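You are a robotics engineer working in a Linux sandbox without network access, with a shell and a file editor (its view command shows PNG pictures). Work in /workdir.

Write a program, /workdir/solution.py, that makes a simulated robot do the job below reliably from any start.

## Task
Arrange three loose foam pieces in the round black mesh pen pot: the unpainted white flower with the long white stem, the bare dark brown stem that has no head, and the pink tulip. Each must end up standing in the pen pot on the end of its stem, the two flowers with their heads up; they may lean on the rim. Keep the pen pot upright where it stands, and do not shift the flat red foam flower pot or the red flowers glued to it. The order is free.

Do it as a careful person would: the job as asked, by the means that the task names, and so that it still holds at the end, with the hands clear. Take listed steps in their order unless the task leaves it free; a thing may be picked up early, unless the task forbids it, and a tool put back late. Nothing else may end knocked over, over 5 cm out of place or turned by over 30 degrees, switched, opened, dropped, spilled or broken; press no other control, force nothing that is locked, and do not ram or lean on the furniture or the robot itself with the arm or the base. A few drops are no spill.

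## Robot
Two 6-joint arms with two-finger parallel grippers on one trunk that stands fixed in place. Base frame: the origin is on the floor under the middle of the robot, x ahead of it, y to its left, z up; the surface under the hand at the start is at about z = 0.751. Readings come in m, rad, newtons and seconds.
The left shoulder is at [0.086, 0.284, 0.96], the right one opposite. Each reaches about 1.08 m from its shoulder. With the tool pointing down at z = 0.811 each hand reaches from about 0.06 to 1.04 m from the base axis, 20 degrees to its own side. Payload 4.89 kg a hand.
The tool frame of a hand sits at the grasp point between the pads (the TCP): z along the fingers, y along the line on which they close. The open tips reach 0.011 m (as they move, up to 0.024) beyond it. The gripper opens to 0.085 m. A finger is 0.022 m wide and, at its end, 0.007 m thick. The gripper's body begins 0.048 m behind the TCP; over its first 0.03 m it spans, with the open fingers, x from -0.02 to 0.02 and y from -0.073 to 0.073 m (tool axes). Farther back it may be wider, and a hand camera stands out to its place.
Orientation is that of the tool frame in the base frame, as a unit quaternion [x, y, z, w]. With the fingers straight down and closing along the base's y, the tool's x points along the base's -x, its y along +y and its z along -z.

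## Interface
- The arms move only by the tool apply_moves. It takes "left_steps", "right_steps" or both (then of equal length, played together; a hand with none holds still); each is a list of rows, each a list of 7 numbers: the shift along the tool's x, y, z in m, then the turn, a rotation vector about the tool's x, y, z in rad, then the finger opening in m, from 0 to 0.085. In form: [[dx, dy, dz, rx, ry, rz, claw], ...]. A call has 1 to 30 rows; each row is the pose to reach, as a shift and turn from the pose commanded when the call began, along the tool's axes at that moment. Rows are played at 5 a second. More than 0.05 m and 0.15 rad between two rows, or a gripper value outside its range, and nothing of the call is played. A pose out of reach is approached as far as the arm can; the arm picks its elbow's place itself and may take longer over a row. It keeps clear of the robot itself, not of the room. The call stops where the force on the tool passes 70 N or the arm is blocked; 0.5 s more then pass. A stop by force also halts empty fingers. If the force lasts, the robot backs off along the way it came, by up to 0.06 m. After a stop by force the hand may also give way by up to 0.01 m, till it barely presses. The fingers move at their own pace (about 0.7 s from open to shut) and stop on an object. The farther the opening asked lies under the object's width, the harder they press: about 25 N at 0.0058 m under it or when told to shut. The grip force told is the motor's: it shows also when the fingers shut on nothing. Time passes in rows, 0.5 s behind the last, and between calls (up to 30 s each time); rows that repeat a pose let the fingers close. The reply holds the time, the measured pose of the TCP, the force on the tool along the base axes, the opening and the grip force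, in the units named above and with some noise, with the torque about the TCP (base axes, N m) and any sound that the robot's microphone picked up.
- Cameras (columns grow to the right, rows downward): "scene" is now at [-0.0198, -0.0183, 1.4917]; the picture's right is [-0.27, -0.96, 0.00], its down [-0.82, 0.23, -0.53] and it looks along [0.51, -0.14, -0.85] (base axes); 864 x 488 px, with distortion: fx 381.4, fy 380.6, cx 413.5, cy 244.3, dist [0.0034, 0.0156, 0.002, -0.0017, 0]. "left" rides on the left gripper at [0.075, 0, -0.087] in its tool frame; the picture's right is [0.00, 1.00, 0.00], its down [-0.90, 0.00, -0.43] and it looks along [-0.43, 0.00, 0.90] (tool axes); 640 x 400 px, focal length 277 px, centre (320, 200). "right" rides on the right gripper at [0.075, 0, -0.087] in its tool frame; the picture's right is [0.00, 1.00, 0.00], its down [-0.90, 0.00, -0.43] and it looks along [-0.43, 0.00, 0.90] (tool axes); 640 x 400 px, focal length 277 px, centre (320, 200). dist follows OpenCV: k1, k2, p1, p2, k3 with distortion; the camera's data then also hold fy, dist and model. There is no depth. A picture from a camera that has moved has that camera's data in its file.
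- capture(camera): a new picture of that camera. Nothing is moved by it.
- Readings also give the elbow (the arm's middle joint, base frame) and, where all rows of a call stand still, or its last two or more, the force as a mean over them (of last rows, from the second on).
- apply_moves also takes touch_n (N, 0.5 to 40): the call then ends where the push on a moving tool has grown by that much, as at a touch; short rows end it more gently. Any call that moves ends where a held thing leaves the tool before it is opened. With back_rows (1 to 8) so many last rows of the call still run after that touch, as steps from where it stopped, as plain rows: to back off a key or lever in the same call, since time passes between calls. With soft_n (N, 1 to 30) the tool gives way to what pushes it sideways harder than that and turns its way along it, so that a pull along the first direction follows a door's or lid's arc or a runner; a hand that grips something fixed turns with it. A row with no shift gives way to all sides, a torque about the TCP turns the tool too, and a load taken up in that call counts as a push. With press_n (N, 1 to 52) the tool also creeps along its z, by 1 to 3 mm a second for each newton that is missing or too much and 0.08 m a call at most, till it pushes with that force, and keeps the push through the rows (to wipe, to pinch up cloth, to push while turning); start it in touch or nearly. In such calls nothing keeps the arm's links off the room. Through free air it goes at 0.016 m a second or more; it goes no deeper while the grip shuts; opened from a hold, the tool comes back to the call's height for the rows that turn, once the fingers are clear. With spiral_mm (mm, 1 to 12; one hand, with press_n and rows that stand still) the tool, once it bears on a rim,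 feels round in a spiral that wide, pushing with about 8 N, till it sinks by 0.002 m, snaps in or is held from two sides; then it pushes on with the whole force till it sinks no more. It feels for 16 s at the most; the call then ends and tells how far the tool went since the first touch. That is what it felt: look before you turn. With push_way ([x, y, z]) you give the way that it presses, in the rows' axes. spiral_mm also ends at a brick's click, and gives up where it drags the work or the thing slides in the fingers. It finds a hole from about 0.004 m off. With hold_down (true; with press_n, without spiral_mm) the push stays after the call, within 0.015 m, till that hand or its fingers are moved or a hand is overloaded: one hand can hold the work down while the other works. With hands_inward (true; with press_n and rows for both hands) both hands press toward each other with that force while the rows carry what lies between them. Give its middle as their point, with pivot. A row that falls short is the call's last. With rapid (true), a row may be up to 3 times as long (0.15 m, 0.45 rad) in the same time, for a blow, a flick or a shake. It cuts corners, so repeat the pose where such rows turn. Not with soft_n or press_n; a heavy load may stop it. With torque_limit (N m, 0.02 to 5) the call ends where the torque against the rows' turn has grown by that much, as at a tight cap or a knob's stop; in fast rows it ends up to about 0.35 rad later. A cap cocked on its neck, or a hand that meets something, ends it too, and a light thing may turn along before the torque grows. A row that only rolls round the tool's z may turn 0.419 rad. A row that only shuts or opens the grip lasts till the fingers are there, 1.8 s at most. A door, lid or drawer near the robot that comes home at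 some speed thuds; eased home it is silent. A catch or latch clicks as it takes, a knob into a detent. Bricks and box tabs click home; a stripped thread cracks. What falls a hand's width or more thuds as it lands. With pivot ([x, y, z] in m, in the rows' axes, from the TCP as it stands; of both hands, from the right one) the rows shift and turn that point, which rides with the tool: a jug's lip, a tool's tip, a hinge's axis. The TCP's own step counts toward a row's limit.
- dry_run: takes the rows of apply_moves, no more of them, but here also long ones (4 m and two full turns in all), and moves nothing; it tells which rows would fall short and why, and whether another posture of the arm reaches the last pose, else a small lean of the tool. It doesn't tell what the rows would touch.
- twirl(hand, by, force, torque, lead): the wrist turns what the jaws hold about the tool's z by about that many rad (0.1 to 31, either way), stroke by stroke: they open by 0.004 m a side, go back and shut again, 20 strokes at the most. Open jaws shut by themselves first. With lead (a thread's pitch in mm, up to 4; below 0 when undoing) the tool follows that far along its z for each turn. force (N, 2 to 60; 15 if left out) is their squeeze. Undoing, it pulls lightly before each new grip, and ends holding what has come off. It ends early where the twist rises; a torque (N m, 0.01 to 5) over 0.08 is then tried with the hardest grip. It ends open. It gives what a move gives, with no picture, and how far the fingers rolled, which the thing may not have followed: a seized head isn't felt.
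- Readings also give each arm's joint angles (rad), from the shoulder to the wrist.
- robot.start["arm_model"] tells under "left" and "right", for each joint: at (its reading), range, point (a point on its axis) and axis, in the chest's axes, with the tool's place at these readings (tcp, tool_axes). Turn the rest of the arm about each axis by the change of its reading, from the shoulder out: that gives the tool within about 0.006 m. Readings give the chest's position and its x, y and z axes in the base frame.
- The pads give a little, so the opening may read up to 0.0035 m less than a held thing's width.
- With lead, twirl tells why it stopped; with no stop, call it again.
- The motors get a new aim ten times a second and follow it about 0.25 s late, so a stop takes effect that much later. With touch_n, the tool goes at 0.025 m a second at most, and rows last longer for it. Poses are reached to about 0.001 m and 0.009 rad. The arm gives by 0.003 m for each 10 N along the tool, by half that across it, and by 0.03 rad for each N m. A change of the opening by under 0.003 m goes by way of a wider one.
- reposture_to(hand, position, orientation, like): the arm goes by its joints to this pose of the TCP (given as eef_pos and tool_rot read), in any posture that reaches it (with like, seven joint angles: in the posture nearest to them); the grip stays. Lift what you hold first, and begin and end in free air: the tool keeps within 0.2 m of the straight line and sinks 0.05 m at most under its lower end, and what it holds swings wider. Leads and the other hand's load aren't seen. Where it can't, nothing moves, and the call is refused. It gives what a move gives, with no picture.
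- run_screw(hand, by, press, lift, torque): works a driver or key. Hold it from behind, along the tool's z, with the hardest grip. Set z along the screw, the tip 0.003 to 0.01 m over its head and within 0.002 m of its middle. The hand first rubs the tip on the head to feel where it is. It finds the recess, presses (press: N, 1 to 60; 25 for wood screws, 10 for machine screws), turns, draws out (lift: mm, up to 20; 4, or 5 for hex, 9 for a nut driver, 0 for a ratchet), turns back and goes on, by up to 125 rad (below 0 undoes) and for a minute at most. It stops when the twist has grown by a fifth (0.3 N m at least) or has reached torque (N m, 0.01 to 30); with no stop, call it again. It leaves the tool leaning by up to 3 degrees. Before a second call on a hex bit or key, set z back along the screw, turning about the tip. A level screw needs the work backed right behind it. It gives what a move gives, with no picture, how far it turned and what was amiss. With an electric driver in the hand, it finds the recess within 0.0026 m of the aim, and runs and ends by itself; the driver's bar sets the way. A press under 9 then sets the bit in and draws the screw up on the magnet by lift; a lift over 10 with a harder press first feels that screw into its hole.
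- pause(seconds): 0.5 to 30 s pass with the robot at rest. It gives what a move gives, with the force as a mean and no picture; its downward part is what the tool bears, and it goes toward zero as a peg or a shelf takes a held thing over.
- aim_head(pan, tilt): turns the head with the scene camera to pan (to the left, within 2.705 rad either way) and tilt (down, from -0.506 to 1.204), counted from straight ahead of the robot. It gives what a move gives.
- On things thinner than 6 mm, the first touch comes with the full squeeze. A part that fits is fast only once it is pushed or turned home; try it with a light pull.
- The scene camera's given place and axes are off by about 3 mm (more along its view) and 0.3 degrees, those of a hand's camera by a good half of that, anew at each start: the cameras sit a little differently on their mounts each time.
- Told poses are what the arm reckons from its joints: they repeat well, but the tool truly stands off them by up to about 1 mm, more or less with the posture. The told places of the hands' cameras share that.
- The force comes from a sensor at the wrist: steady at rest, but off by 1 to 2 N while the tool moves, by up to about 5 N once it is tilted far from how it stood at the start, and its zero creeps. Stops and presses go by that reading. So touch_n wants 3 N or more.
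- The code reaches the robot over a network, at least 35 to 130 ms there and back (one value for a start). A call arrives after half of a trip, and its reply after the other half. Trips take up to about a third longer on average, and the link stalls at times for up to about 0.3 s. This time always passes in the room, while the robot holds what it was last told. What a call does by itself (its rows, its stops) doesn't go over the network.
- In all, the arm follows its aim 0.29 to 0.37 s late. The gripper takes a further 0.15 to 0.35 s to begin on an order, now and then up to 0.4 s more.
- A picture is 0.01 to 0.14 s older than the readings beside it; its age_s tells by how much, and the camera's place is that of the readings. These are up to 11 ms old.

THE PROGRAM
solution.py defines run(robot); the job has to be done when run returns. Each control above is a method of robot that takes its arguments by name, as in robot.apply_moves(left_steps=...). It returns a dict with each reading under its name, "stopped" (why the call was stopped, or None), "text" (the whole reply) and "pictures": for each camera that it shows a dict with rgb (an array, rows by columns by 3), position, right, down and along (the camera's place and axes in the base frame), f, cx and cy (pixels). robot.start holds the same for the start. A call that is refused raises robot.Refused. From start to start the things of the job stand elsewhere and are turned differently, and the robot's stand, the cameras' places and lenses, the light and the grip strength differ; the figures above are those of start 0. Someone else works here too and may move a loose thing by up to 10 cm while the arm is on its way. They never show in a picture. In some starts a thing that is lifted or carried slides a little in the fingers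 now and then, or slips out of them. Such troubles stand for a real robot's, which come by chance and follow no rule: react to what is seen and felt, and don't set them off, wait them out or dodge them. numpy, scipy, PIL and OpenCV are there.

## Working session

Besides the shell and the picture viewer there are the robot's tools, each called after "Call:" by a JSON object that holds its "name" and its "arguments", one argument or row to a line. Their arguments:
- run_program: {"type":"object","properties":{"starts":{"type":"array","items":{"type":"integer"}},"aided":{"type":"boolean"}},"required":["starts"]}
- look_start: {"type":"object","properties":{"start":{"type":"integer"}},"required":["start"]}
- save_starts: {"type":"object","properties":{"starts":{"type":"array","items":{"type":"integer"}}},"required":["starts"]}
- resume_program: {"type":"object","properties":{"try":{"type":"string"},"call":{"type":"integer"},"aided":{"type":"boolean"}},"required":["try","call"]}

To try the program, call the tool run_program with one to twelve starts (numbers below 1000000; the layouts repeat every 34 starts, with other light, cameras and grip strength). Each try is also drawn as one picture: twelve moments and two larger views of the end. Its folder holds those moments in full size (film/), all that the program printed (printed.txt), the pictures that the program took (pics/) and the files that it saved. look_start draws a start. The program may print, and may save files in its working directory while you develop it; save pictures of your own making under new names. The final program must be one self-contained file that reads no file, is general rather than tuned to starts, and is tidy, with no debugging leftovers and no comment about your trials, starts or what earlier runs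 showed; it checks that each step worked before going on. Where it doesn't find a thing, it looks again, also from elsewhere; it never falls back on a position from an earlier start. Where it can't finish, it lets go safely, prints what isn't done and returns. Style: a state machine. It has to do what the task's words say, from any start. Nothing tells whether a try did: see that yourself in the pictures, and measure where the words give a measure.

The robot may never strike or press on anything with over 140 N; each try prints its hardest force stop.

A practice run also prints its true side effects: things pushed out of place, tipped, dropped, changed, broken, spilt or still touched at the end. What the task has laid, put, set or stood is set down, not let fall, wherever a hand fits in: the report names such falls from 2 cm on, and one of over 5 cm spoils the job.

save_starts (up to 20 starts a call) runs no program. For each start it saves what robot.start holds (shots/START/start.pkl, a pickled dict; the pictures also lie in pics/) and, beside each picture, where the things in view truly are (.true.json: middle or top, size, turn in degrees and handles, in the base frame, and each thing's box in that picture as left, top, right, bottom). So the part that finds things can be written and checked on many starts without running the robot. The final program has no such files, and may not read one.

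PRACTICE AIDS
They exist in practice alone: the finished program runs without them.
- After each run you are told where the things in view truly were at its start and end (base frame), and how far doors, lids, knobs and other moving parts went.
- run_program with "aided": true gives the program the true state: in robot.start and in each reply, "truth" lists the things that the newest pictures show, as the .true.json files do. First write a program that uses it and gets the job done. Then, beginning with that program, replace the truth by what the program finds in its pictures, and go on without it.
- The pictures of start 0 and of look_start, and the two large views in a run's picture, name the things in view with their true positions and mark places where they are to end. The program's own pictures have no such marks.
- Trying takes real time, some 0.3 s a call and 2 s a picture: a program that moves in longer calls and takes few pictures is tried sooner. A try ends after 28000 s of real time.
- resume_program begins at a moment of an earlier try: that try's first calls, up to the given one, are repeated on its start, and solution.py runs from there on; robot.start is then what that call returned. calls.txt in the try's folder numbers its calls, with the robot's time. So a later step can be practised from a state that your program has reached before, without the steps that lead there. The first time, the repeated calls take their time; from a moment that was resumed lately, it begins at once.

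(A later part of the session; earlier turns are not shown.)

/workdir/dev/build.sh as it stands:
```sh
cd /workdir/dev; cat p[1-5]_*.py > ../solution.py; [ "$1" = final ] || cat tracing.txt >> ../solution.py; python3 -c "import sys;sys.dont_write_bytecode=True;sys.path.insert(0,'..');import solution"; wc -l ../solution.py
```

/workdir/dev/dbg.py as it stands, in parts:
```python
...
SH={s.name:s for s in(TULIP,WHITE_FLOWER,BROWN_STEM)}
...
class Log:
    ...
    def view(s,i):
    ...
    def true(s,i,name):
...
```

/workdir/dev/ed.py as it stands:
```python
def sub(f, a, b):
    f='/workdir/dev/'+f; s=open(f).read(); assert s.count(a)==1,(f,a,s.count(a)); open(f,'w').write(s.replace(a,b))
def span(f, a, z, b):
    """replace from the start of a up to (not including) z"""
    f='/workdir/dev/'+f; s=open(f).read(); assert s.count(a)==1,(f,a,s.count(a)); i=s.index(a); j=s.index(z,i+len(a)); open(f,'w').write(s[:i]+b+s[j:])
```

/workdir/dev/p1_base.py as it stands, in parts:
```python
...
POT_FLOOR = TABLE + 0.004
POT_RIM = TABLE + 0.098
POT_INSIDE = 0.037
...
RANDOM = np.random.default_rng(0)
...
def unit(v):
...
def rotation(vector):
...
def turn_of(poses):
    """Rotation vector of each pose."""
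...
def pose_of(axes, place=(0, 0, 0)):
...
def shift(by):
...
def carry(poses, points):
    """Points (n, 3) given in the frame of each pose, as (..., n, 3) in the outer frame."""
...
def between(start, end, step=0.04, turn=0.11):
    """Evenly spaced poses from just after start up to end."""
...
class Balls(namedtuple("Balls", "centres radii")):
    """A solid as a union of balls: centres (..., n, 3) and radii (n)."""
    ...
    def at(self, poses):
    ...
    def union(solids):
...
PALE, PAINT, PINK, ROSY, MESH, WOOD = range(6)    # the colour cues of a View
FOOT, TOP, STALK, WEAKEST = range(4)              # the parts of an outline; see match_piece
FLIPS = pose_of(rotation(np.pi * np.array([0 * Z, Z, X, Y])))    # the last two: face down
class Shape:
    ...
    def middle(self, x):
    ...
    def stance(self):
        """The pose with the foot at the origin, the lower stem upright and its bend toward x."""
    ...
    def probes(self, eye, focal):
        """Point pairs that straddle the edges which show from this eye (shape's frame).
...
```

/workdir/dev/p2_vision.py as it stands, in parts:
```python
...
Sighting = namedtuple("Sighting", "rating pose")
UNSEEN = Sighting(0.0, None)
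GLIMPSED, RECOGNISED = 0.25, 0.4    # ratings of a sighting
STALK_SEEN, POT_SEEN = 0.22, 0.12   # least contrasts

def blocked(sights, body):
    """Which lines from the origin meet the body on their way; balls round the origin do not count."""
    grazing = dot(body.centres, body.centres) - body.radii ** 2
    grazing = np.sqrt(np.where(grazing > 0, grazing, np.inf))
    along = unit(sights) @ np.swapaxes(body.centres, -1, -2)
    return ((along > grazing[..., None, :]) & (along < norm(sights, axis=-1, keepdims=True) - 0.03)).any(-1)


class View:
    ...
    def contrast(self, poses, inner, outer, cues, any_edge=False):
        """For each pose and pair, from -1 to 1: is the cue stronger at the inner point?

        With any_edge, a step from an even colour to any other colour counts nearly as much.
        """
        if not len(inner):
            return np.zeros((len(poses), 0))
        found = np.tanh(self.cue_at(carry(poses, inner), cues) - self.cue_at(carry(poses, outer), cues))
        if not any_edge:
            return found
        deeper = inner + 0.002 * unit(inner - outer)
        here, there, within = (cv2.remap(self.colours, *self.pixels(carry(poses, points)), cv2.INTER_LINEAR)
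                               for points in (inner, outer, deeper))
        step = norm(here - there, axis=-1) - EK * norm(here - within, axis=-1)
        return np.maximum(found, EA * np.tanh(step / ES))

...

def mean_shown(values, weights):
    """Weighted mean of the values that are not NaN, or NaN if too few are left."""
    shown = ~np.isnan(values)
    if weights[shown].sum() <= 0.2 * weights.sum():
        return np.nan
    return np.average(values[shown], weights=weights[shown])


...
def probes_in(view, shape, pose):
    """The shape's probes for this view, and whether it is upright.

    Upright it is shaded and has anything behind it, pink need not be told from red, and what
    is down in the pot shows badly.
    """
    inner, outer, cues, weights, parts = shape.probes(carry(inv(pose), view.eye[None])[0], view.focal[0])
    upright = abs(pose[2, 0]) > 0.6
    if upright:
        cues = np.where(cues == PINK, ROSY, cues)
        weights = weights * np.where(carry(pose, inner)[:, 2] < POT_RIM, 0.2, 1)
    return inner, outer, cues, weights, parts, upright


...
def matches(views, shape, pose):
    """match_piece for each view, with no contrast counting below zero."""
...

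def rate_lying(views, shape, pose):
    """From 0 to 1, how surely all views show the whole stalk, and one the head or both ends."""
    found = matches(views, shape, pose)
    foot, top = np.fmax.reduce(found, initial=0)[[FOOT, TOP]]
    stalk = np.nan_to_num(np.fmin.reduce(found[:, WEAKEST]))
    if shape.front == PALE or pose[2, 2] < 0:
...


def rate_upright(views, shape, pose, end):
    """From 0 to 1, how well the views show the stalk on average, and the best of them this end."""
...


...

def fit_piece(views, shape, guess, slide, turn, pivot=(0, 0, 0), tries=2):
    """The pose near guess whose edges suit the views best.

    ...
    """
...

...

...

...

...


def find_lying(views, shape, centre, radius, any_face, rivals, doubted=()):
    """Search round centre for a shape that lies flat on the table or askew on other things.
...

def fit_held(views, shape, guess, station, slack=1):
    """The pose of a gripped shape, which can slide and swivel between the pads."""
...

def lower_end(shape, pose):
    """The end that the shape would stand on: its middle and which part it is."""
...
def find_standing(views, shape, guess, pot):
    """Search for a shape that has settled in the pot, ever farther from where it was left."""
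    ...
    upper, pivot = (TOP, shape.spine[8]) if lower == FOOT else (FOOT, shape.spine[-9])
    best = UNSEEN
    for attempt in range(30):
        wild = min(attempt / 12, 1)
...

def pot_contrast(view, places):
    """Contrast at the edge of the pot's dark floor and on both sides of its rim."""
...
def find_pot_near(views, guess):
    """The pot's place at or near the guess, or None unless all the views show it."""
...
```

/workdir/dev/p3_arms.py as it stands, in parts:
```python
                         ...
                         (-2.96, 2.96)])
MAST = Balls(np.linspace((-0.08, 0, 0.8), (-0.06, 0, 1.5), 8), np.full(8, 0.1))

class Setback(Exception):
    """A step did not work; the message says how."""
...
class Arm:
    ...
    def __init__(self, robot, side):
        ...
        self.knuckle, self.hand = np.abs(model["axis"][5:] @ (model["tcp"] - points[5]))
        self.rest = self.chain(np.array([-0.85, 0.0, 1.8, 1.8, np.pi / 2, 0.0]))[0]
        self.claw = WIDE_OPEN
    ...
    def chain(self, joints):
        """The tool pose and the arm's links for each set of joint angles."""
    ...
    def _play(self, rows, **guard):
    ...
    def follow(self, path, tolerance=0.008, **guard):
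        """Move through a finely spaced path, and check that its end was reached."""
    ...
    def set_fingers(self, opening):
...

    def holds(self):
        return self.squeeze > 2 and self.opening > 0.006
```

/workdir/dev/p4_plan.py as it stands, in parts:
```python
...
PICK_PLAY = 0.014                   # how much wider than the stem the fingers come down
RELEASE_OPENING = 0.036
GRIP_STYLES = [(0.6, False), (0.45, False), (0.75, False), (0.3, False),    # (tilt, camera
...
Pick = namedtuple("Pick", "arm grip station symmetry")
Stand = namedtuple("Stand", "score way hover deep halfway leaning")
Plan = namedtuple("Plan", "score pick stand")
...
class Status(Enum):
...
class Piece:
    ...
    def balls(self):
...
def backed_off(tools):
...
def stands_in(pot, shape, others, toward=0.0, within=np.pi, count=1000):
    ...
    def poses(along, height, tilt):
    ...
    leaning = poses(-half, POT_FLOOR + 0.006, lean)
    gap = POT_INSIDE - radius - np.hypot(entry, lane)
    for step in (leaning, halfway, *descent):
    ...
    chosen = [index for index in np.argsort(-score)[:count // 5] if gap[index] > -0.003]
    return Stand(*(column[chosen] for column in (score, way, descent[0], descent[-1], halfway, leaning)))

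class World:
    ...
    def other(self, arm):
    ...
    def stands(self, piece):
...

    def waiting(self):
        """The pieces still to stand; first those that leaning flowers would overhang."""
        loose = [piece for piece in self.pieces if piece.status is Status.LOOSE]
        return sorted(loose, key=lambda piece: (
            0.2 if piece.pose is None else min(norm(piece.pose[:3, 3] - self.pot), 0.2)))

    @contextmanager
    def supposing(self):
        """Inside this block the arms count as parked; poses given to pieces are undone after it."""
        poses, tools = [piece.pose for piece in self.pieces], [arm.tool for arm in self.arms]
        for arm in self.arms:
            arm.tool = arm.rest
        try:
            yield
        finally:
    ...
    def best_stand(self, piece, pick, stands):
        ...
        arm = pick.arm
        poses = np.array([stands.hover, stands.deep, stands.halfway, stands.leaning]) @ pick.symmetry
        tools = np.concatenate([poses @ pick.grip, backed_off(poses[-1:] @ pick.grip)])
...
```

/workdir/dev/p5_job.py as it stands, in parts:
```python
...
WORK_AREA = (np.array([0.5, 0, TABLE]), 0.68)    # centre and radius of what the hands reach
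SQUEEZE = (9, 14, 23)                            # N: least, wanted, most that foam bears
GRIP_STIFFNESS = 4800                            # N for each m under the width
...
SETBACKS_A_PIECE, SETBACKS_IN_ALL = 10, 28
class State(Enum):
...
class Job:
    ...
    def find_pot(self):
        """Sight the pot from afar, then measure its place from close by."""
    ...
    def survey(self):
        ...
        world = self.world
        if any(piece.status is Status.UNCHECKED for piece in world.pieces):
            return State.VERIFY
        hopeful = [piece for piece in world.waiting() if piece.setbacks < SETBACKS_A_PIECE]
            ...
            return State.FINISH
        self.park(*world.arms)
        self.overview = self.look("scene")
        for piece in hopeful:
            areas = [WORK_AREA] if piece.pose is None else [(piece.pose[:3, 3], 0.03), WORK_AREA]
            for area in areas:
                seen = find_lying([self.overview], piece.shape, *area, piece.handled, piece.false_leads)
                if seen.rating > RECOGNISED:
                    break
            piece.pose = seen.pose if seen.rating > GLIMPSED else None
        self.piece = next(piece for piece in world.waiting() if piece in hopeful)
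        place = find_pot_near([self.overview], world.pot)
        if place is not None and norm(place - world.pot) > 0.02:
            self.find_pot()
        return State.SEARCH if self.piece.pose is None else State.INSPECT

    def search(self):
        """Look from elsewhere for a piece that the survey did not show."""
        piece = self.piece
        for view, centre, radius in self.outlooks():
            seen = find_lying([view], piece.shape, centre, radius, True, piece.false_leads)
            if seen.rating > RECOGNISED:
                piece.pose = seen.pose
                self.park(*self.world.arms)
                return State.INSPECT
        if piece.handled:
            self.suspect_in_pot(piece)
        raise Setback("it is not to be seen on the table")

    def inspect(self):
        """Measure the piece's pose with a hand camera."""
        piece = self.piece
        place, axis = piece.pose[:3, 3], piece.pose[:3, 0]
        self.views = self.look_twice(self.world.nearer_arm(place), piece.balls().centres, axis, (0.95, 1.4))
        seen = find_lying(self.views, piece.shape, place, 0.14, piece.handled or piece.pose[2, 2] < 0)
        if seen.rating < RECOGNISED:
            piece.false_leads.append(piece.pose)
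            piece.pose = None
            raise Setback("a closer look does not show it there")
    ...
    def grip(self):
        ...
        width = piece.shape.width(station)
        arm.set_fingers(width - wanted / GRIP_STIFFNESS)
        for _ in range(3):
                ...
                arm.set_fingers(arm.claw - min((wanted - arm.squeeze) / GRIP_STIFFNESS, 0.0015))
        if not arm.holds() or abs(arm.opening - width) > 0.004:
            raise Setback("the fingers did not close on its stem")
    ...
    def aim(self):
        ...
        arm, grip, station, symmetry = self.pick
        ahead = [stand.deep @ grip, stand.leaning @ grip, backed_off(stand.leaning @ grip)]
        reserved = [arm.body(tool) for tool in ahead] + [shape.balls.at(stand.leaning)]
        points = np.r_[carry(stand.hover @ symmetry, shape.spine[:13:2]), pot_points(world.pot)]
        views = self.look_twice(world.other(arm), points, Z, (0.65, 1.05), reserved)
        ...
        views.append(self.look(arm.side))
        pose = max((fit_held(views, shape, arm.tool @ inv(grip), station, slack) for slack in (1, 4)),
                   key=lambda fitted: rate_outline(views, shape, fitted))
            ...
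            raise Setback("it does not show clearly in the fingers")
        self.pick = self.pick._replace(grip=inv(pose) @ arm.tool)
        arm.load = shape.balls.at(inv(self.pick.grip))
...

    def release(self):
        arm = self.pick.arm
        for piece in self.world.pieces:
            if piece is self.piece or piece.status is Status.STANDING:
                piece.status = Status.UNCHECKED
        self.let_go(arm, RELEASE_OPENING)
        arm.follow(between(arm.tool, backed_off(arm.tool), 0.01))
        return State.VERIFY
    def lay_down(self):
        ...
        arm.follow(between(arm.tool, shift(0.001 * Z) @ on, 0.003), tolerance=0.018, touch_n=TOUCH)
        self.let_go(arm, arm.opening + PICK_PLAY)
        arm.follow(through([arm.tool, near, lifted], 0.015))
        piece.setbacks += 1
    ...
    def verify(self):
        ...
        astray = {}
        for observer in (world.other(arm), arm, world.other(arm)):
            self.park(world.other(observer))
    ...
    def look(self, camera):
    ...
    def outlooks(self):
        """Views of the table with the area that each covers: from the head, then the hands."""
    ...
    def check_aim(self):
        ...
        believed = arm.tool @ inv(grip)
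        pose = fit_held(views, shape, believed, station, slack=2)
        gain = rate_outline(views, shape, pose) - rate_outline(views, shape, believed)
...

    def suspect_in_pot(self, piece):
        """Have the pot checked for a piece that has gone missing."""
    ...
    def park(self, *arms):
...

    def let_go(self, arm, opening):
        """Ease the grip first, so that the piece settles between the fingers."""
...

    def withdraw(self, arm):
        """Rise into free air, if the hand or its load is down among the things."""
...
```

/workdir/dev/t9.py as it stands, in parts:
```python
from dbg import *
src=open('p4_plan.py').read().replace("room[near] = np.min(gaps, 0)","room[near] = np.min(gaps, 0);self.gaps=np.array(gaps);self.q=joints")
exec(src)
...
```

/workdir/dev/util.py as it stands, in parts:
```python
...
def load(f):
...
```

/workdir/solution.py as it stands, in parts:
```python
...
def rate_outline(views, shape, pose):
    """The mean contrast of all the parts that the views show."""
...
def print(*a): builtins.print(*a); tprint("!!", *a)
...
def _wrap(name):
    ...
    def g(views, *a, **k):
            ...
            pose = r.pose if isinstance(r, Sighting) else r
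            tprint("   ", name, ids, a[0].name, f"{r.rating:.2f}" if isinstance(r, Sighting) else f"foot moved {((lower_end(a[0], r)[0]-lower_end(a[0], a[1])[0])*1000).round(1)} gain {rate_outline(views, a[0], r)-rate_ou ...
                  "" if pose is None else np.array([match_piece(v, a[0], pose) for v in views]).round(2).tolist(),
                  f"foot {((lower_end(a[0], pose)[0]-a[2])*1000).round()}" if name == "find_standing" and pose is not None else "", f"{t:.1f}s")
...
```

```bash
cd /workdir/dev; python3 - <<'EOF'
from ed import *
span('p2_vision.py','        step = norm(here - there','def mean_shown','''        step = norm(here - there, axis=-1) - 1.5 * norm(here - within, axis=-1)
        return np.maximum(found, 0.9 * np.tanh(step / 0.25))


''')
sub('p2_vision.py','np.where(carry(pose, inner)[:, 2] < POT_RIM, 0.2, 1)','np.where(carry(pose, inner)[:, 2] < POT_RIM, 0.3 * (parts >= STALK), 1)')
EOF
cat > t11.py <<'EOF'
from dbg import *
for d in sys.argv[1:]:
    L=Log(d);ev=[e for e in L.ev if e[0]=='find_standing']
    for ids in dict.fromkeys(tuple(e[1]) for e in ev):
        V=[L.view(i) for i in ids];es={e[2]:e for e in ev if tuple(e[1])==ids};pot=list(es.values())[0][3][1];s=f'{d[9:]} {ids[0]}'
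        for n,sh in SH.items():
            e0=list(es.values())[0]
            g=es[n][3][0] if n in es else e0[3][0]@inv(SH[e0[2]].stance())@sh.stance() if e0[3][0][2,0]>0 else pose_of(rotation(.5*Y),pot+(-.028,0,.008))@sh.stance()
            t=time.process_time();r=find_standing(V,sh,g,pot);tr=L.true(ids[-1],n);t=time.process_time()-t
            f=lambda x:','.join(str(round(a*1000)) for a in x)
            M=matches(V,sh,r.pose) if r.pose is not None else np.zeros((2,4))
            s+=f" | {n[:2]} {r.rating:.2f} s{M[0,2]*100:.0f},{M[1,2]*100:.0f} "+(f"e{f(r.pose[:3,3]-tr)} f{f(lower_end(sh,r.pose)[0]-pot)}" if n in es and r.pose is not None else 'ABSENT')
        print(s,f'{t:.0f}s',flush=True)
EOF
(python3 t11.py 008_start{2,12,11,8} > o1.txt & python3 t11.py 008_start{6,31,35,19} > o2.txt; wait; cat o1.txt o2.txt)
```

```text
2 59 | pi 0.50 s75,43 ABSENT | wh 0.52 s74,62 ABSENT | br 0.81 s81,64 e2,-1,-3 f-27,6,7 1s
2 98 | pi 0.62 s62,27 e9,5,-1 f-9,18,1 | wh 0.56 s80,44 ABSENT | br 0.71 s67,46 e3,4,-6 f-26,-2,4 2s
2 166 | pi 0.72 s53,59 e1,4,0 f-25,10,7 | wh 0.80 s89,90 e1,1,-2 f13,27,5 | br 0.77 s64,76 e0,3,-4 f-27,3,3 2s
12 43 | pi 0.55 s50,74 ABSENT | wh 0.61 s84,81 ABSENT | br 0.95 s91,95 e5,0,-3 f-26,1,6 1s
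12 82 | pi 0.81 s73,79 e2,2,3 f-21,19,10 | wh 0.64 s81,47 ABSENT | br 0.81 s66,77 e6,-9,-13 f-10,28,1 2s
12 255 | pi 0.74 s57,69 e4,3,1 f-17,23,8 | wh 0.77 s94,87 e0,0,0 f24,-14,6 | br 0.82 s74,77 e2,-2,-4 f-14,28,7 2s
11 91 | pi 0.49 s54,26 e-34,66,95 f-22,11,13 | wh 0.46 s33,42 ABSENT | br 0.60 s47,35 ABSENT 3s
11 96 | pi 0.45 s27,56 e-21,91,87 f-26,23,6 | wh 0.44 s28,49 ABSENT | br 0.62 s32,53 ABSENT 4s
11 101 | pi 0.47 s40,37 e-20,179,93 f-23,-19,18 | wh 0.45 s40,39 ABSENT | br 0.61 s52,25 ABSENT 3s
11 174 | pi 0.84 s81,76 e-1,4,3 f-25,16,11 | wh 0.62 s73,78 ABSENT | br 0.87 s86,87 ABSENT 2s
8 81 | pi 0.81 s78,73 e-5,0,0 f-29,-6,6 | wh 0.63 s81,87 ABSENT | br 0.69 s89,83 ABSENT 2s
6 43 | pi 0.65 s67,72 ABSENT | wh 0.60 s76,78 ABSENT | br 0.90 s85,89 e4,-1,-4 f-28,-3,6 1s
6 105 | pi 0.70 s63,64 e-2,6,0 f-26,5,6 | wh 0.57 s46,47 ABSENT | br 0.78 s62,69 e-3,7,4 f-31,21,14 1s
6 152 | pi 0.83 s72,83 e3,6,0 f-27,5,9 | wh 0.71 s88,82 e2,-1,-3 f15,-28,3 | br 0.79 s68,64 e5,3,-2 f-30,13,10 1s
31 60 | pi 0.63 s76,63 ABSENT | wh 0.77 s91,90 e-1,-1,2 f-28,0,8 | br 0.60 s80,63 ABSENT 4s
31 127 | pi 0.88 s82,87 e-2,-4,2 f30,0,11 | wh 0.78 s89,92 e0,-1,1 f-29,-2,7 | br 0.67 s88,87 ABSENT 1s
35 44 | pi 0.48 s80,69 ABSENT | wh 0.48 s89,58 ABSENT | br 0.91 s95,91 e-4,-1,-2 f25,-10,8 2s
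35 84 | pi 0.83 s81,76 e1,2,1 f-27,-11,8 | wh 0.66 s54,85 ABSENT | br 0.93 s92,85 e-5,1,-5 f28,-6,6 2s
35 122 | pi 0.83 s75,76 e-1,1,0 f-30,-9,9 | wh 0.80 s96,92 e-1,-2,1 f18,-23,6 | br 0.95 s91,92 e-5,-2,-2 f26,-5,8 1s
19 46 | pi 0.81 s87,75 e-1,2,1 f-28,-2,8 | wh 0.57 s72,40 ABSENT | br 0.77 s85,74 ABSENT 2s
19 106 | pi 0.80 s79,68 e1,2,2 f-27,-1,8 | wh 0.80 s90,84 e0,0,-1 f27,15,8 | br 0.69 s75,61 ABSENT 1s
19 143 | pi 0.70 s58,61 e-4,-3,-7 f-32,-7,-1 | wh 0.76 s92,91 e0,-1,-2 f25,16,6 | br 0.83 s84,62 e10,-9,9 f-17,-23,17 2s
```

```bash
cd /workdir/dev; cat > t18.py <<'EOF'
from dbg import *
_pi=probes_in;SIGNED=[False]
def probes_in(*a):
    r=_pi(*a);return (*r[:5],r[5] and not SIGNED[0])
R=[]
for d in sys.argv[2:]:
    L=Log(d);ev=[e for e in L.ev if e[0]=='find_standing']
    for ids in dict.fromkeys(tuple(e[1]) for e in ev):
        V=[L.view(i) for i in ids];es={e[2]:e for e in ev if tuple(e[1])==ids};pot=list(es.values())[0][3][1]
        for n,sh in SH.items():
            e0=list(es.values())[0]
            g=es[n][3][0] if n in es else e0[3][0]@inv(SH[e0[2]].stance())@sh.stance() if e0[3][0][2,0]>0 else e0[3][0]@FLIPS[3]@inv(SH[e0[2]].stance())@sh.stance()
            for mode in(False,True):
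                SIGNED[0]=mode;r=find_standing(V,sh,g,pot);tr=L.true(ids[-1],n)
                if r.pose is None: continue
                SIGNED[0]=False;U=matches(V,sh,r.pose);SIGNED[0]=True;S=matches(V,sh,r.pose);up=1-lower_end(sh,r.pose)[1]
                oth=[carry(e[5],SH[k].spine) for k,e in es.items() if k!=n and e[5] is not None]
                sp=carry(r.pose,sh.spine);sp=sp[sp[:,2]>POT_RIM]
                sep=np.median(norm(sp[:,None]-np.concatenate(oth),axis=-1).min(1)) if oth else .1
                R.append((n,mode,n in es and tr[2]>.83,[np.nanmean(U[:,2]),np.nanmin(U[:,2]),np.nanmean(U[:,up]),np.nanmean(S[:,2]),np.nanmean(S[:,up]),np.nanmax(S[:,up]),sep*10,10*norm(r.pose[:3,3]-tr)]))
pickle.dump(R,open(sys.argv[1],'wb'))
EOF
python3 t18.py r1.pkl 008_start{2,12,11,8} 2>/dev/null & python3 t18.py r2.pkl 008_start{6,31,35,19} 2>/dev/null; wait; python3 -c "
import pickle,numpy as np
R=pickle.load(open('r1.pkl','rb'))+pickle.load(open('r2.pkl','rb'))
print('Umean Umin Utop | Smean Stop Stopmax sep err')
for n in ['pink tulip','white flower','brown stem']:
  for m in (False,True):
    for ok in(True,False):
        A=np.array([r[3] for r in R if r[:3]==(n,m,ok)]);print(n[:5],'signedfit' if m else 'edgefit',ok,len(A),*((np.nanpercentile(A,p,0)*100).round().astype(int) for p in((0,15,50,100) if ok else(50,85,100))))
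"
```

```text
Umean Umin Utop | Smean Stop Stopmax sep err
pink  edgefit True 14 [52 51 66 52 66 78  8  2] [61 57 71 61 71 79 13  2] [76 72 83 76 83 88 64  4] [ 84  82  89  84  89  93 121   7]
pink  edgefit False 8 [ 61  51  44  61  44  47  10 236] [ 69  67  51  69  51  60 100 348] [ 72  70  52  72  52  62 100 360]
pink  signedfit True 14 [52 43 67 52 67 78  8  2] [61 57 72 61 72 80 13  3] [75 71 81 75 81 88 65  4] [ 85  82  89  85  89  92 121   7]
pink  signedfit False 8 [ 61  46  41  61  41  47  10 236] [ 71  66  47  71  47  53 100 343] [ 75  68  48  75  48  57 100 359]
white edgefit True 8 [84 82 52 84 52 60 71  0] [ 87  83  57  87  57  63 100   1] [ 90  89  61  90  61  67 111   3] [ 94  92  72  94  72  73 117   4]
white edgefit False 14 [ 67  52  43  67  43  48  10 319] [ 77  76  48  77  48  61  30 441] [ 85  83  58  85  58  71  95 460]
white signedfit True 8 [84 82 53 84 53 60 71  0] [ 87  84  57  87  57  63 100   1] [ 90  89  61  90  61  67 111   2] [ 94  92  72  94  72  74 117   4]
white signedfit False 14 [ 66  49  44  66  44  49  15 327] [ 76  76  49  76  49  58  44 447] [ 85  83  54  85  54  63 104 471]
brown edgefit True 13 [56 45 62 56 62 78  4  4] [62 58 65 62 65 88  8  5] [78 73 88 78 88 92 11  6] [ 93  91  95  93  95  99 100  25]
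brown edgefit False 9 [ 62  54  81  62  81  87   7 366] [ 87  85  87  87  87  92  42 473] [ 89  88  88  89  88  93  66 502]
brown signedfit True 13 [57 46 66 57 66 84  4  5] [65 59 77 65 77 89  9  5] [73 67 88 73 88 93 12  6] [ 93  91  95  93  95  99 100  20]
brown signedfit False 9 [ 68  56  65  68  65  86   6 364] [ 87  87  80  87  80  92  36 474] [ 89  87  92  89  92  96  66 502]
```

```bash
cd /workdir/dev; sed -i 's/^R=\[\]$/R=[];import dbg;dbg.probes_in=probes_in/' t18.py; cat > t19.py <<'EOF'
import pickle,numpy as np
R=pickle.load(open('r1.pkl','rb'))+pickle.load(open('r2.pkl','rb'))
print('Umean Umin Utop | Smean Stop Stopmax sep err')
for n in ['pink tulip','white flower','brown stem']:
  for m in (False,True):
    for ok in(True,False):
        A=np.array([r[3] for r in R if r[:3]==(n,m,ok)]);print(n[:5],'signedfit' if m else 'edgefit',ok,len(A),*(' '.join(map(str,(np.nanpercentile(A,p,0)*100).round().astype(int)))+' /' for p in((0,50,100) if ok else(50,85,100))))
EOF
python3 t18.py r1.pkl 008_start{2,12,11,8} 2>/dev/null & python3 t18.py r2.pkl 008_start{6,31,35,19} 2>/dev/null; wait; python3 t19.py
```

```text
Umean Umin Utop | Smean Stop Stopmax sep err
pink  edgefit True 14 54 52 69 27 53 65 8 2 / 76 72 82 62 70 79 64 4 / 81 78 88 77 85 90 122 7 /
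pink  edgefit False 8 60 46 44 34 3 6 19 236 / 69 67 50 55 10 18 100 363 / 70 69 51 65 12 24 100 366 /
pink  signedfit True 14 48 40 65 26 51 67 7 1 / 74 69 82 62 72 81 65 4 / 84 81 88 81 86 90 121 8 /
pink  signedfit False 7 55 38 39 37 11 12 5 239 / 66 63 40 54 12 19 100 307 / 69 67 41 62 14 23 100 364 /
white edgefit True 8 85 82 53 76 24 39 71 1 / 90 89 61 85 40 46 110 3 / 94 92 72 91 63 63 118 4 /
white edgefit False 14 67 49 44 47 4 7 11 327 / 78 77 52 70 9 15 54 442 / 85 83 56 77 20 39 77 471 /
white signedfit True 8 84 81 53 77 28 40 71 1 / 90 89 61 85 41 47 110 2 / 94 91 68 92 60 60 116 4 /
white signedfit False 14 63 50 38 49 16 24 13 325 / 73 72 49 68 32 47 44 452 / 79 76 57 73 38 58 65 467 /
brown edgefit True 13 56 45 68 40 24 47 4 3 / 74 72 89 64 67 88 24 6 / 93 91 95 90 91 99 100 15 /
brown edgefit False 9 68 60 56 49 28 51 11 377 / 88 87 86 79 41 83 61 464 / 89 89 90 83 59 85 78 502 /
brown signedfit True 13 51 41 65 35 42 72 4 3 / 77 71 84 71 70 91 24 6 / 93 91 96 90 92 99 100 13 /
brown signedfit False 9 63 45 69 49 50 72 6 387 / 81 75 80 71 66 85 60 471 / 86 84 92 82 70 97 75 515 /
```

```bash
cd /workdir/dev; python3 - <<'EOF'
from ed import *
# --- vision: explicit any_edge
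span('p2_vision.py','def probes_in(','def rate_lying(','''def upright(pose):
    return abs(pose[2, 0]) > 0.6


def probes_in(view, shape, pose):
    """The shape's probes for this view.

    Once it is upright, pink need not be told from red, and what is down in the pot shows badly.
    """
    inner, outer, cues, weights, parts = shape.probes(carry(inv(pose), view.eye[None])[0], view.focal[0])
    if upright(pose):
        cues = np.where(cues == PINK, ROSY, cues)
        weights = weights * np.where(carry(pose, inner)[:, 2] < POT_RIM, 0.3 * (parts >= STALK), 1)
    return inner, outer, cues, weights, parts


def match_piece(view, shape, pose, any_edge=False):
    """The mean contrast at the foot, the top, the stalk and its weakest half; NaN out of sight."""
    inner, outer, cues, weights, parts = probes_in(view, shape, pose)
    found = view.contrast(pose[None], inner, outer, cues, any_edge)[0]
    foot, top, *stretches = (mean_shown(found[parts == n], weights[parts == n]) for n in range(STALK + 8))
    stretches = sorted(value for value in stretches if not np.isnan(value))
    weakest = np.mean(stretches[:len(stretches) // 2]) if len(stretches) > 2 else np.nan
    return np.maximum([foot, top, mean_shown(found[parts >= STALK], weights[parts >= STALK]), weakest], 0)


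''')
sub('p2_vision.py','''both ends."""
    found = matches(views, shape, pose)''','''both ends."""
    found = np.array([match_piece(view, shape, pose) for view in views])''')
span('p2_vision.py','def rate_upright(','def fit_piece','''def rate_upright(views, shape, pose, end, any_edge):
    """From 0 to 1, how well the views show the stalk on average, and the best of them this end."""
    found = np.array([match_piece(view, shape, pose, any_edge) for view in views])
    stalk = np.nan_to_num(mean_shown(found[:, STALK], np.ones(len(views))))
    return np.sqrt(stalk * np.fmax.reduce(found[:, end], initial=0))


def rate_edges(views, shape, pose):
    """How well an upright shape's outline follows edges in the views, whatever their colours."""
    found = np.array([match_piece(view, shape, pose, True) for view in views])
    return np.nan_to_num(mean_shown(found, np.broadcast_to((1, 1, 4, 0), found.shape)))


def agreement(view, shape, near):
    """A function that gives the summed contrast for poses, over the probes that show at this one."""
    inner, outer, cues, weights, _ = probes_in(view, shape, near)
    shown = np.isfinite(view.contrast(near[None], inner, outer, cues)[0])
    pairs, weights = (inner[shown], outer[shown], cues[shown], upright(near)), weights[shown] / weights.sum()
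    return lambda poses: np.maximum(np.nan_to_num(view.contrast(poses, *pairs), nan=0.3), -0.2) @ weights


''')
span('p2_vision.py','    best = UNSEEN\n    for attempt in range(30)','def pot_contrast','''    best, closest = UNSEEN, 0
    for attempt in range(30):
        wild = min(attempt / 12, 1)
        swing = shift(pot) @ pose_of(rotation(RANDOM.normal(0, 0.05 * attempt) * Z)) @ shift(-pot)
        along = unit(guess[:3, 3] - foot)
        sink = rotation(unit(np.cross(Z, along)) * wild * RANDOM.uniform() * (0.65 - np.arccos(along[2])))
        twist = rotation(RANDOM.normal(0, 0.7 * wild) * along)
        start = swing @ shift(foot) @ pose_of(sink @ twist) @ shift(-foot) @ guess
        pose = fit_piece(views, shape, start, (0.005, 0.006, 0.006), (0.3, 0.08, 0.08), pivot, tries=1)
        pose = fit_piece(views, shape, pose, (0.008, 0.002, 0.002), (0.3, 0.02, 0.02), pivot, tries=1)
        rating = rate_upright(views, shape, pose, upper, any_edge=False)
        closeness = rating + 2 * rate_edges(views, shape, pose)
        if closeness > closest:
            best, closest = Sighting(rating, pose), closeness
        if attempt >= 5 and best.rating > max(0.7 - 0.015 * attempt, 0.5):
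            break
    return best


''')
span('p2_vision.py','GLIMPSED, RECOGNISED =','\n\ndef blocked','''GLIMPSED, RECOGNISED, CONFIRMED = 0.25, 0.34, 0.42    # ratings of a sighting
STALK_SEEN, POT_SEEN = 0.22, 0.12                     # least contrasts
''')
# --- arms
sub('p3_arms.py','self.chain(np.array([-0.85, 0.0, 1.8, 1.8, np.pi / 2, 0.0]))[0]','self.chain(REST)[0]')
sub('p3_arms.py','MAST = Balls','REST = np.array([-0.12, -0.4, 1.65, 1.25, np.pi / 2, 0])    # raised, so that the head sees the table\nMAST = Balls')
sub('p3_arms.py','''    def holds(self):''','''    def open_toward(self, goal, opening):
        """Open the fingers little by little on the short way to the goal."""
        step, self.claw, self.load = inv(self.tool) @ goal, float(opening), None
        self._play(np.linspace([0] * 6 + [self.opening], [*step[:3, 3], *turn_of(step), opening], 7)[[1, 1, 1, 2, 3, 4, 5, 6, 6]])

    def holds(self):''')
# --- plan
sub('p4_plan.py','RELEASE_OPENING = 0.036','RELEASE_OPENING = 0.044')
sub('p4_plan.py','"score way hover deep halfway leaning"','"score way hover deep halfway leaning settled"')
sub('p4_plan.py','''    gap = POT_INSIDE - radius - np.hypot''','''    settled = poses(-half, POT_FLOOR + 0.006, lean + 0.07)
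    gap = POT_INSIDE - radius - np.hypot''')
sub('p4_plan.py','''    return Stand(*(column[chosen] for column in (score, way, descent[0], descent[-1], halfway, leaning)))''',
'''    columns = score, way, descent[0], descent[-1], halfway, leaning, settled
    return Stand(*(column[chosen] for column in columns))''')
sub('p4_plan.py','poses = np.array([stands.hover, stands.deep, stands.halfway, stands.leaning]) @ pick.symmetry','poses = np.array(stands[2:]) @ pick.symmetry')
span('p4_plan.py','    def waiting(self)','    @contextmanager','''    def waiting(self):
        """The pieces still to stand: the short one first, then one that a flower would overhang."""
        loose = [piece for piece in self.pieces if piece.status is Status.LOOSE]
        return sorted(loose, key=lambda piece: (
            len(piece.shape.head) > 0,
            0.2 if piece.pose is None else min(norm(piece.pose[:3, 3] - self.pot), 0.2)))

    def rivals(self, piece):
        """What could be mistaken for this piece: the more distinctive ones, and those in the pot."""
        ahead = self.pieces[:self.pieces.index(piece)]
        return Balls.union([MAST] + [other.balls() for other in self.pieces if other.pose is not None
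                                     and (other in ahead or other.status is not Status.LOOSE)])

''')
# --- job
sub('p5_job.py','SQUEEZE = (9, 14, 23)                            # N: least, wanted, most that foam bears',
                'SQUEEZE = (17, 20, 24)                           # N: least, wanted, most that foam bears')
span('p5_job.py','        if any(piece.status is Status.UNCHECKED for piece in world.pieces):\n            return State.VERIFY','    def inspect(','''        self.park(*world.arms)
        if any(piece.status is Status.UNCHECKED for piece in world.pieces):
            return State.VERIFY
        hopeful = [piece for piece in world.pieces
                   if piece.status is Status.LOOSE and piece.setbacks < SETBACKS_A_PIECE]
        if not hopeful:
            return State.FINISH
        self.overview = self.look("scene")
        for piece in hopeful:
            areas = [WORK_AREA] if piece.pose is None else [(piece.pose[:3, 3], 0.13), WORK_AREA]
            for area in areas:
                seen = find_lying([self.overview], piece.shape, *area, piece.handled,
                                  world.rivals(piece), piece.false_leads)
                if seen.rating > CONFIRMED:
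                    break
            piece.pose = seen.pose if seen.rating > (CONFIRMED if piece.false_leads else GLIMPSED) else None
        self.piece = next(piece for piece in world.waiting() if piece in hopeful)
        place = find_pot_near([self.overview], world.pot)
        if place is not None and norm(place - world.pot) > 0.02:
            self.find_pot()
        return State.SEARCH if self.piece.pose is None else State.INSPECT

    def search(self):
        """Look from elsewhere for a piece that the survey did not show."""
        piece = self.piece
        for view, *area in self.outlooks():
            seen = find_lying([view], piece.shape, *area, True, self.world.rivals(piece), piece.false_leads)
            if seen.rating > CONFIRMED:
                piece.pose = seen.pose
                self.park(*self.world.arms)
                return State.INSPECT
        if piece.handled:
            self.suspect_in_pot(piece)
        piece.setbacks += 3
        raise Setback("it is not to be seen on the table")

''')
sub('p5_job.py','''place, 0.14, piece.handled or piece.pose[2, 2] < 0)''','''place, 0.14, piece.handled or piece.pose[2, 2] < 0,
                          self.world.rivals(piece))''')
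span('p5_job.py','        arm.set_fingers(width - wanted / GRIP_STIFFNESS)','        if not arm.holds() or','''        arm.set_fingers(width - 0.003)
        for _ in range(6):
            if not least <= arm.squeeze <= most and arm.opening > width - 0.004:
                arm.set_fingers(arm.claw - min((wanted - arm.squeeze) / GRIP_STIFFNESS, 0.002))
''')
sub('p5_job.py','ahead = [stand.deep @ grip, stand.leaning @ grip, backed_off(stand.leaning @ grip)]','ahead = [stand.deep @ grip, stand.settled @ grip, backed_off(stand.settled @ grip)]')
sub('p5_job.py','[shape.balls.at(stand.leaning)]','[shape.balls.at(pose) for pose in (stand.halfway, stand.settled)]')
span('p5_job.py','        pose = max((fit_held(views','        self.pick = self.pick._replace','''        pose = fit_held(views, shape, arm.tool @ inv(grip), station)
        if rate_upright(views, shape, pose, lower_end(shape, pose)[1], any_edge=True) < 0.55:
            raise Setback("it does not show clearly in the fingers")
''')
span('p2_vision.py','def fit_held(','def lower_end','''def fit_held(views, shape, guess, station):
    """The pose of a gripped shape, which can slide and swivel between the pads."""
    fits = {slack: fit_piece(views, shape, guess, (0.005 * slack ** 0.5, 0.0008, 0.002 * slack ** 0.5),
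                             (0.05, 0.06 * slack, 0.015), shape.middle(station), tries=3)
            for slack in (1, 4, 10)}
    return fits[max(fits, key=lambda slack: rate_edges(views, shape, fits[slack]) - 0.01 * np.log(slack))]


''')
span('p5_job.py','        self.let_go(arm, RELEASE_OPENING)','        arm.follow(between(arm.tool, backed_off','''        self.piece.pose = self.stand.settled
        arm.open_toward(self.stand.settled @ self.pick.grip, RELEASE_OPENING)
''')
sub('p5_job.py','''    def release(self):
''','''    def release(self):
        """Let the piece sink against the rim, and draw the fingers away without touching it."""
''')
sub('p5_job.py','''        self.let_go(arm, arm.opening + PICK_PLAY)
''','''        piece.pose = arm.tool @ inv(self.pick.grip)
        arm.open_toward(arm.tool, arm.opening + PICK_PLAY)
''')
span('p5_job.py','    def let_go(','    def withdraw','')
span('p5_job.py','        for observer in (world.other(arm), arm, world.other(arm)):','            points = ','''        for attempt, observer in enumerate((world.other(arm), arm, world.other(arm))):
            if attempt:
                self.park(world.other(observer))
''')
sub('p5_job.py','''                if seen.rating > RECOGNISED:
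                    piece.pose, astray''','''                if seen.rating > CONFIRMED:
                    piece.pose, astray''')
span('p5_job.py','        pose = fit_held(views, shape, believed, station, slack=2)','    def suspect_in_pot','''        pose = fit_held(views, shape, believed, station)
        before, after = (rate_edges(views[:1], shape, tried) for tried in (believed, pose))
        foot = lower_end(shape, believed)[0]
        slide = norm(np.cross(lower_end(shape, pose)[0] - foot, unit(foot - views[0].eye)))
        if after > before + 0.12 and slide > (0.005 if foot[2] > POT_RIM else 0.012):
            raise Setback("it has slid in the fingers")

''')
s=open('tracing.txt').read().replace('gain {rate_outline(views, a[0], r)-rate_outline(views, a[0], a[1]):.2f}','gain {rate_edges(views[:1], a[0], a[1]):.2f}>{rate_edges(views[:1], a[0], r):.2f}').replace('match_piece(v, a[0], pose) for v','match_piece(v, a[0], pose, name=="fit_held") for v');open('tracing.txt','w').write(s)
EOF
cat > t16.py <<'EOF'
from dbg import *
for d in sys.argv[1:]:
    L=Log(d);seen=set();line='';corr=np.eye(4)
    for e in L.ev:
        if e[0]!='fit_held' or tuple(e[1]) in seen: continue
        seen.add(tuple(e[1]));V=[L.view(i) for i in e[1]];sh=SH[e[2]];g,st=e[3][:2];tr=L.true(e[1][-1],e[2])
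        tool=pose_of(V[-1].axes.T,V[-1].eye)
        if len(V)==2: g=tool@corr
        p=fit_held(V,sh,g,st);foot=lower_end(sh,g)[0]
        if len(V)==3: line+=f'\n{d[9:]} {e[2][:5]} {rate_upright(V,sh,p,lower_end(sh,p)[1],True):.2f} dz{(p[2,3]-tr[2])*1000:.0f}';corr=inv(tool)@p
        else: line+=f" | {norm(np.cross(lower_end(sh,p)[0]-foot,unit(foot-V[0].eye)))*1000:.0f}mm {rate_edges(V[:1],sh,g)*100:.0f}>{rate_edges(V[:1],sh,p)*100:.0f}"
    print(line,end='')
EOF
(python3 t16.py 008_start{2,12} > o1.txt & python3 t16.py 008_start{6,31,35,19,11} > o2.txt; wait; cat o1.txt o2.txt | paste - - ); sed -n 25,50p t8.py
```

```text
	2 brown 0.86 dz-0 | 1mm 84>87 | 61mm 31>93
2 brown 0.66 dz-20 | 12mm 65>82 | 22mm 80>93	2 pink  0.87 dz1 | 1mm 95>96 | 5mm 88>90
2 white 0.71 dz1 | 13mm 49>60	2 white 0.84 dz-5 | 4mm 62>71
2 white 0.83 dz-7 | 14mm 49>58	2 white 0.85 dz-6 | 6mm 38>53 | 4mm 48>54
12 brown 0.87 dz0 | 0mm 88>88 | 2mm 85>89	12 pink  0.82 dz4 | 1mm 67>71 | 1mm 62>69
12 white 0.81 dz0 | 0mm 70>72 | 4mm 70>77	12 white 0.80 dz-5 | 3mm 55>70 | 2mm 54>72
12 white 0.82 dz-1 | 0mm 73>73 | 3mm 66>75	12 white 0.80 dz-1 | 1mm 70>71 | 2mm 67>76
12 white 0.80 dz-1 | 1mm 82>81 | 3mm 52>76	12 white 0.81 dz-1 | 0mm 69>71 | 3mm 68>74
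12 white 0.84 dz-1 | 10mm 69>69 | 6mm 59>66	12 white 0.82 dz-2 | 0mm 67>69 | 4mm 62>62
12 white 0.84 dz-4 | 1mm 84>85 | 2mm 65>77	6 brown 0.85 dz-8 | 7mm 67>80 | 2mm 82>87
6 pink  0.82 dz0 | 1mm 77>81 | 15mm 67>78	6 pink  0.81 dz-1 | 8mm 66>75
6 pink  0.82 dz2 | 6mm 67>78 | 1mm 68>83	6 white 0.84 dz-0 | 1mm 86>93
6 white 0.82 dz1 | 1mm 86>89 | 2mm 72>80	31 white 0.83 dz2 | 1mm 77>81
31 white 0.84 dz1 | 1mm 80>84 | 1mm 82>91	31 pink  0.81 dz3 | 1mm 82>85
31 pink  0.78 dz3 | 1mm 79>86 | 2mm 74>83	35 brown 0.88 dz-2 | 1mm 90>92 | 2mm 86>91
35 pink  0.82 dz2 | 3mm 50>68 | 4mm 47>70	35 white 0.77 dz-2 | 3mm 75>84 | 1mm 76>77
19 pink  0.87 dz2 | 1mm 85>91 | 2mm 82>93	19 white 0.85 dz-1 | 1mm 89>93 | 1mm 79>91
19 brown 0.73 dz-1 | 2mm 68>74 | 4mm 73>79	11 pink  0.77 dz4 | 0mm 68>80 | 10mm 61>85
11 pink  0.79 dz1	11 pink  0.83 dz-8 | 4mm 57>77 | 4mm 60>75
11 pink  0.69 dz-3 | 1mm 65>73	11 pink  0.74 dz-3 | 4mm 60>67 | 5mm 52>68
            if k.arm is not a:s+=go(w,a,a.rest,'PARK')
            a=k.arm;o=w.other(a);tl=pick_tools(p,k.grip);a.opening=.03;s+=go(w,a,tl[0],'appr')
            a.tool=tl[3];a.opening=.015;a.load=p.shape.balls.at(inv(k.grip));p.pose=None
            st=w.plan_stand(p,k,pl.stand.way);s+=go(w,a,st.hover@k.grip,'carry')
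            z=a.tool[:3,2];s+=f' score {st.score*1000:.1f} handaz {np.degrees(np.arctan2(-z[1],-z[0])):.0f}'
            res=[a.body(x) for x in(st.deep@k.grip,st.leaning@k.grip,backed_off(st.leaning@k.grip))]+[p.shape.balls.at(st.leaning)]
            pts=np.r_[carry(st.hover@k.symmetry,p.shape.spine[:12:2]),[w.pot,w.pot+.05*Z,w.pot+.1*Z]]
            vs=w.viewpoints(o,pts,Z,(.5,1.0),res)
            for v in vs: s+=go(w,o,v,'o')
            e=(vs@HAND_CAMERA)[:,:3,3]-w.pot-.12*Z;s+=f' az {np.degrees(np.arctan2(e[:,1],e[:,0])).round()} d {norm(e,axis=1).round(2)}'
            st=w.plan_stand(p,k,pl.stand.way);s+=go(w,a,st.hover@k.grip,'align')
            a.load=None;a.opening=.036;p.pose=st.leaning;p.status=Status.STANDING;a.tool=backed_off(st.leaning@k.grip);s+=go(w,a,a.rest,'park');a.opening=.085
            for v in w.viewpoints(o,p.balls().centres[::2],Z,(.8,1.25)): s+=go(w,o,v,'v')
            s+=go(w,o,o.rest,'park')
        except Setback as e:
            s+=' FAIL '+str(e)
            for a in w.arms:a.tool=a.rest;a.load=None
        print(s,f'{time.time()-t0:.1f}s',flush=True)
```

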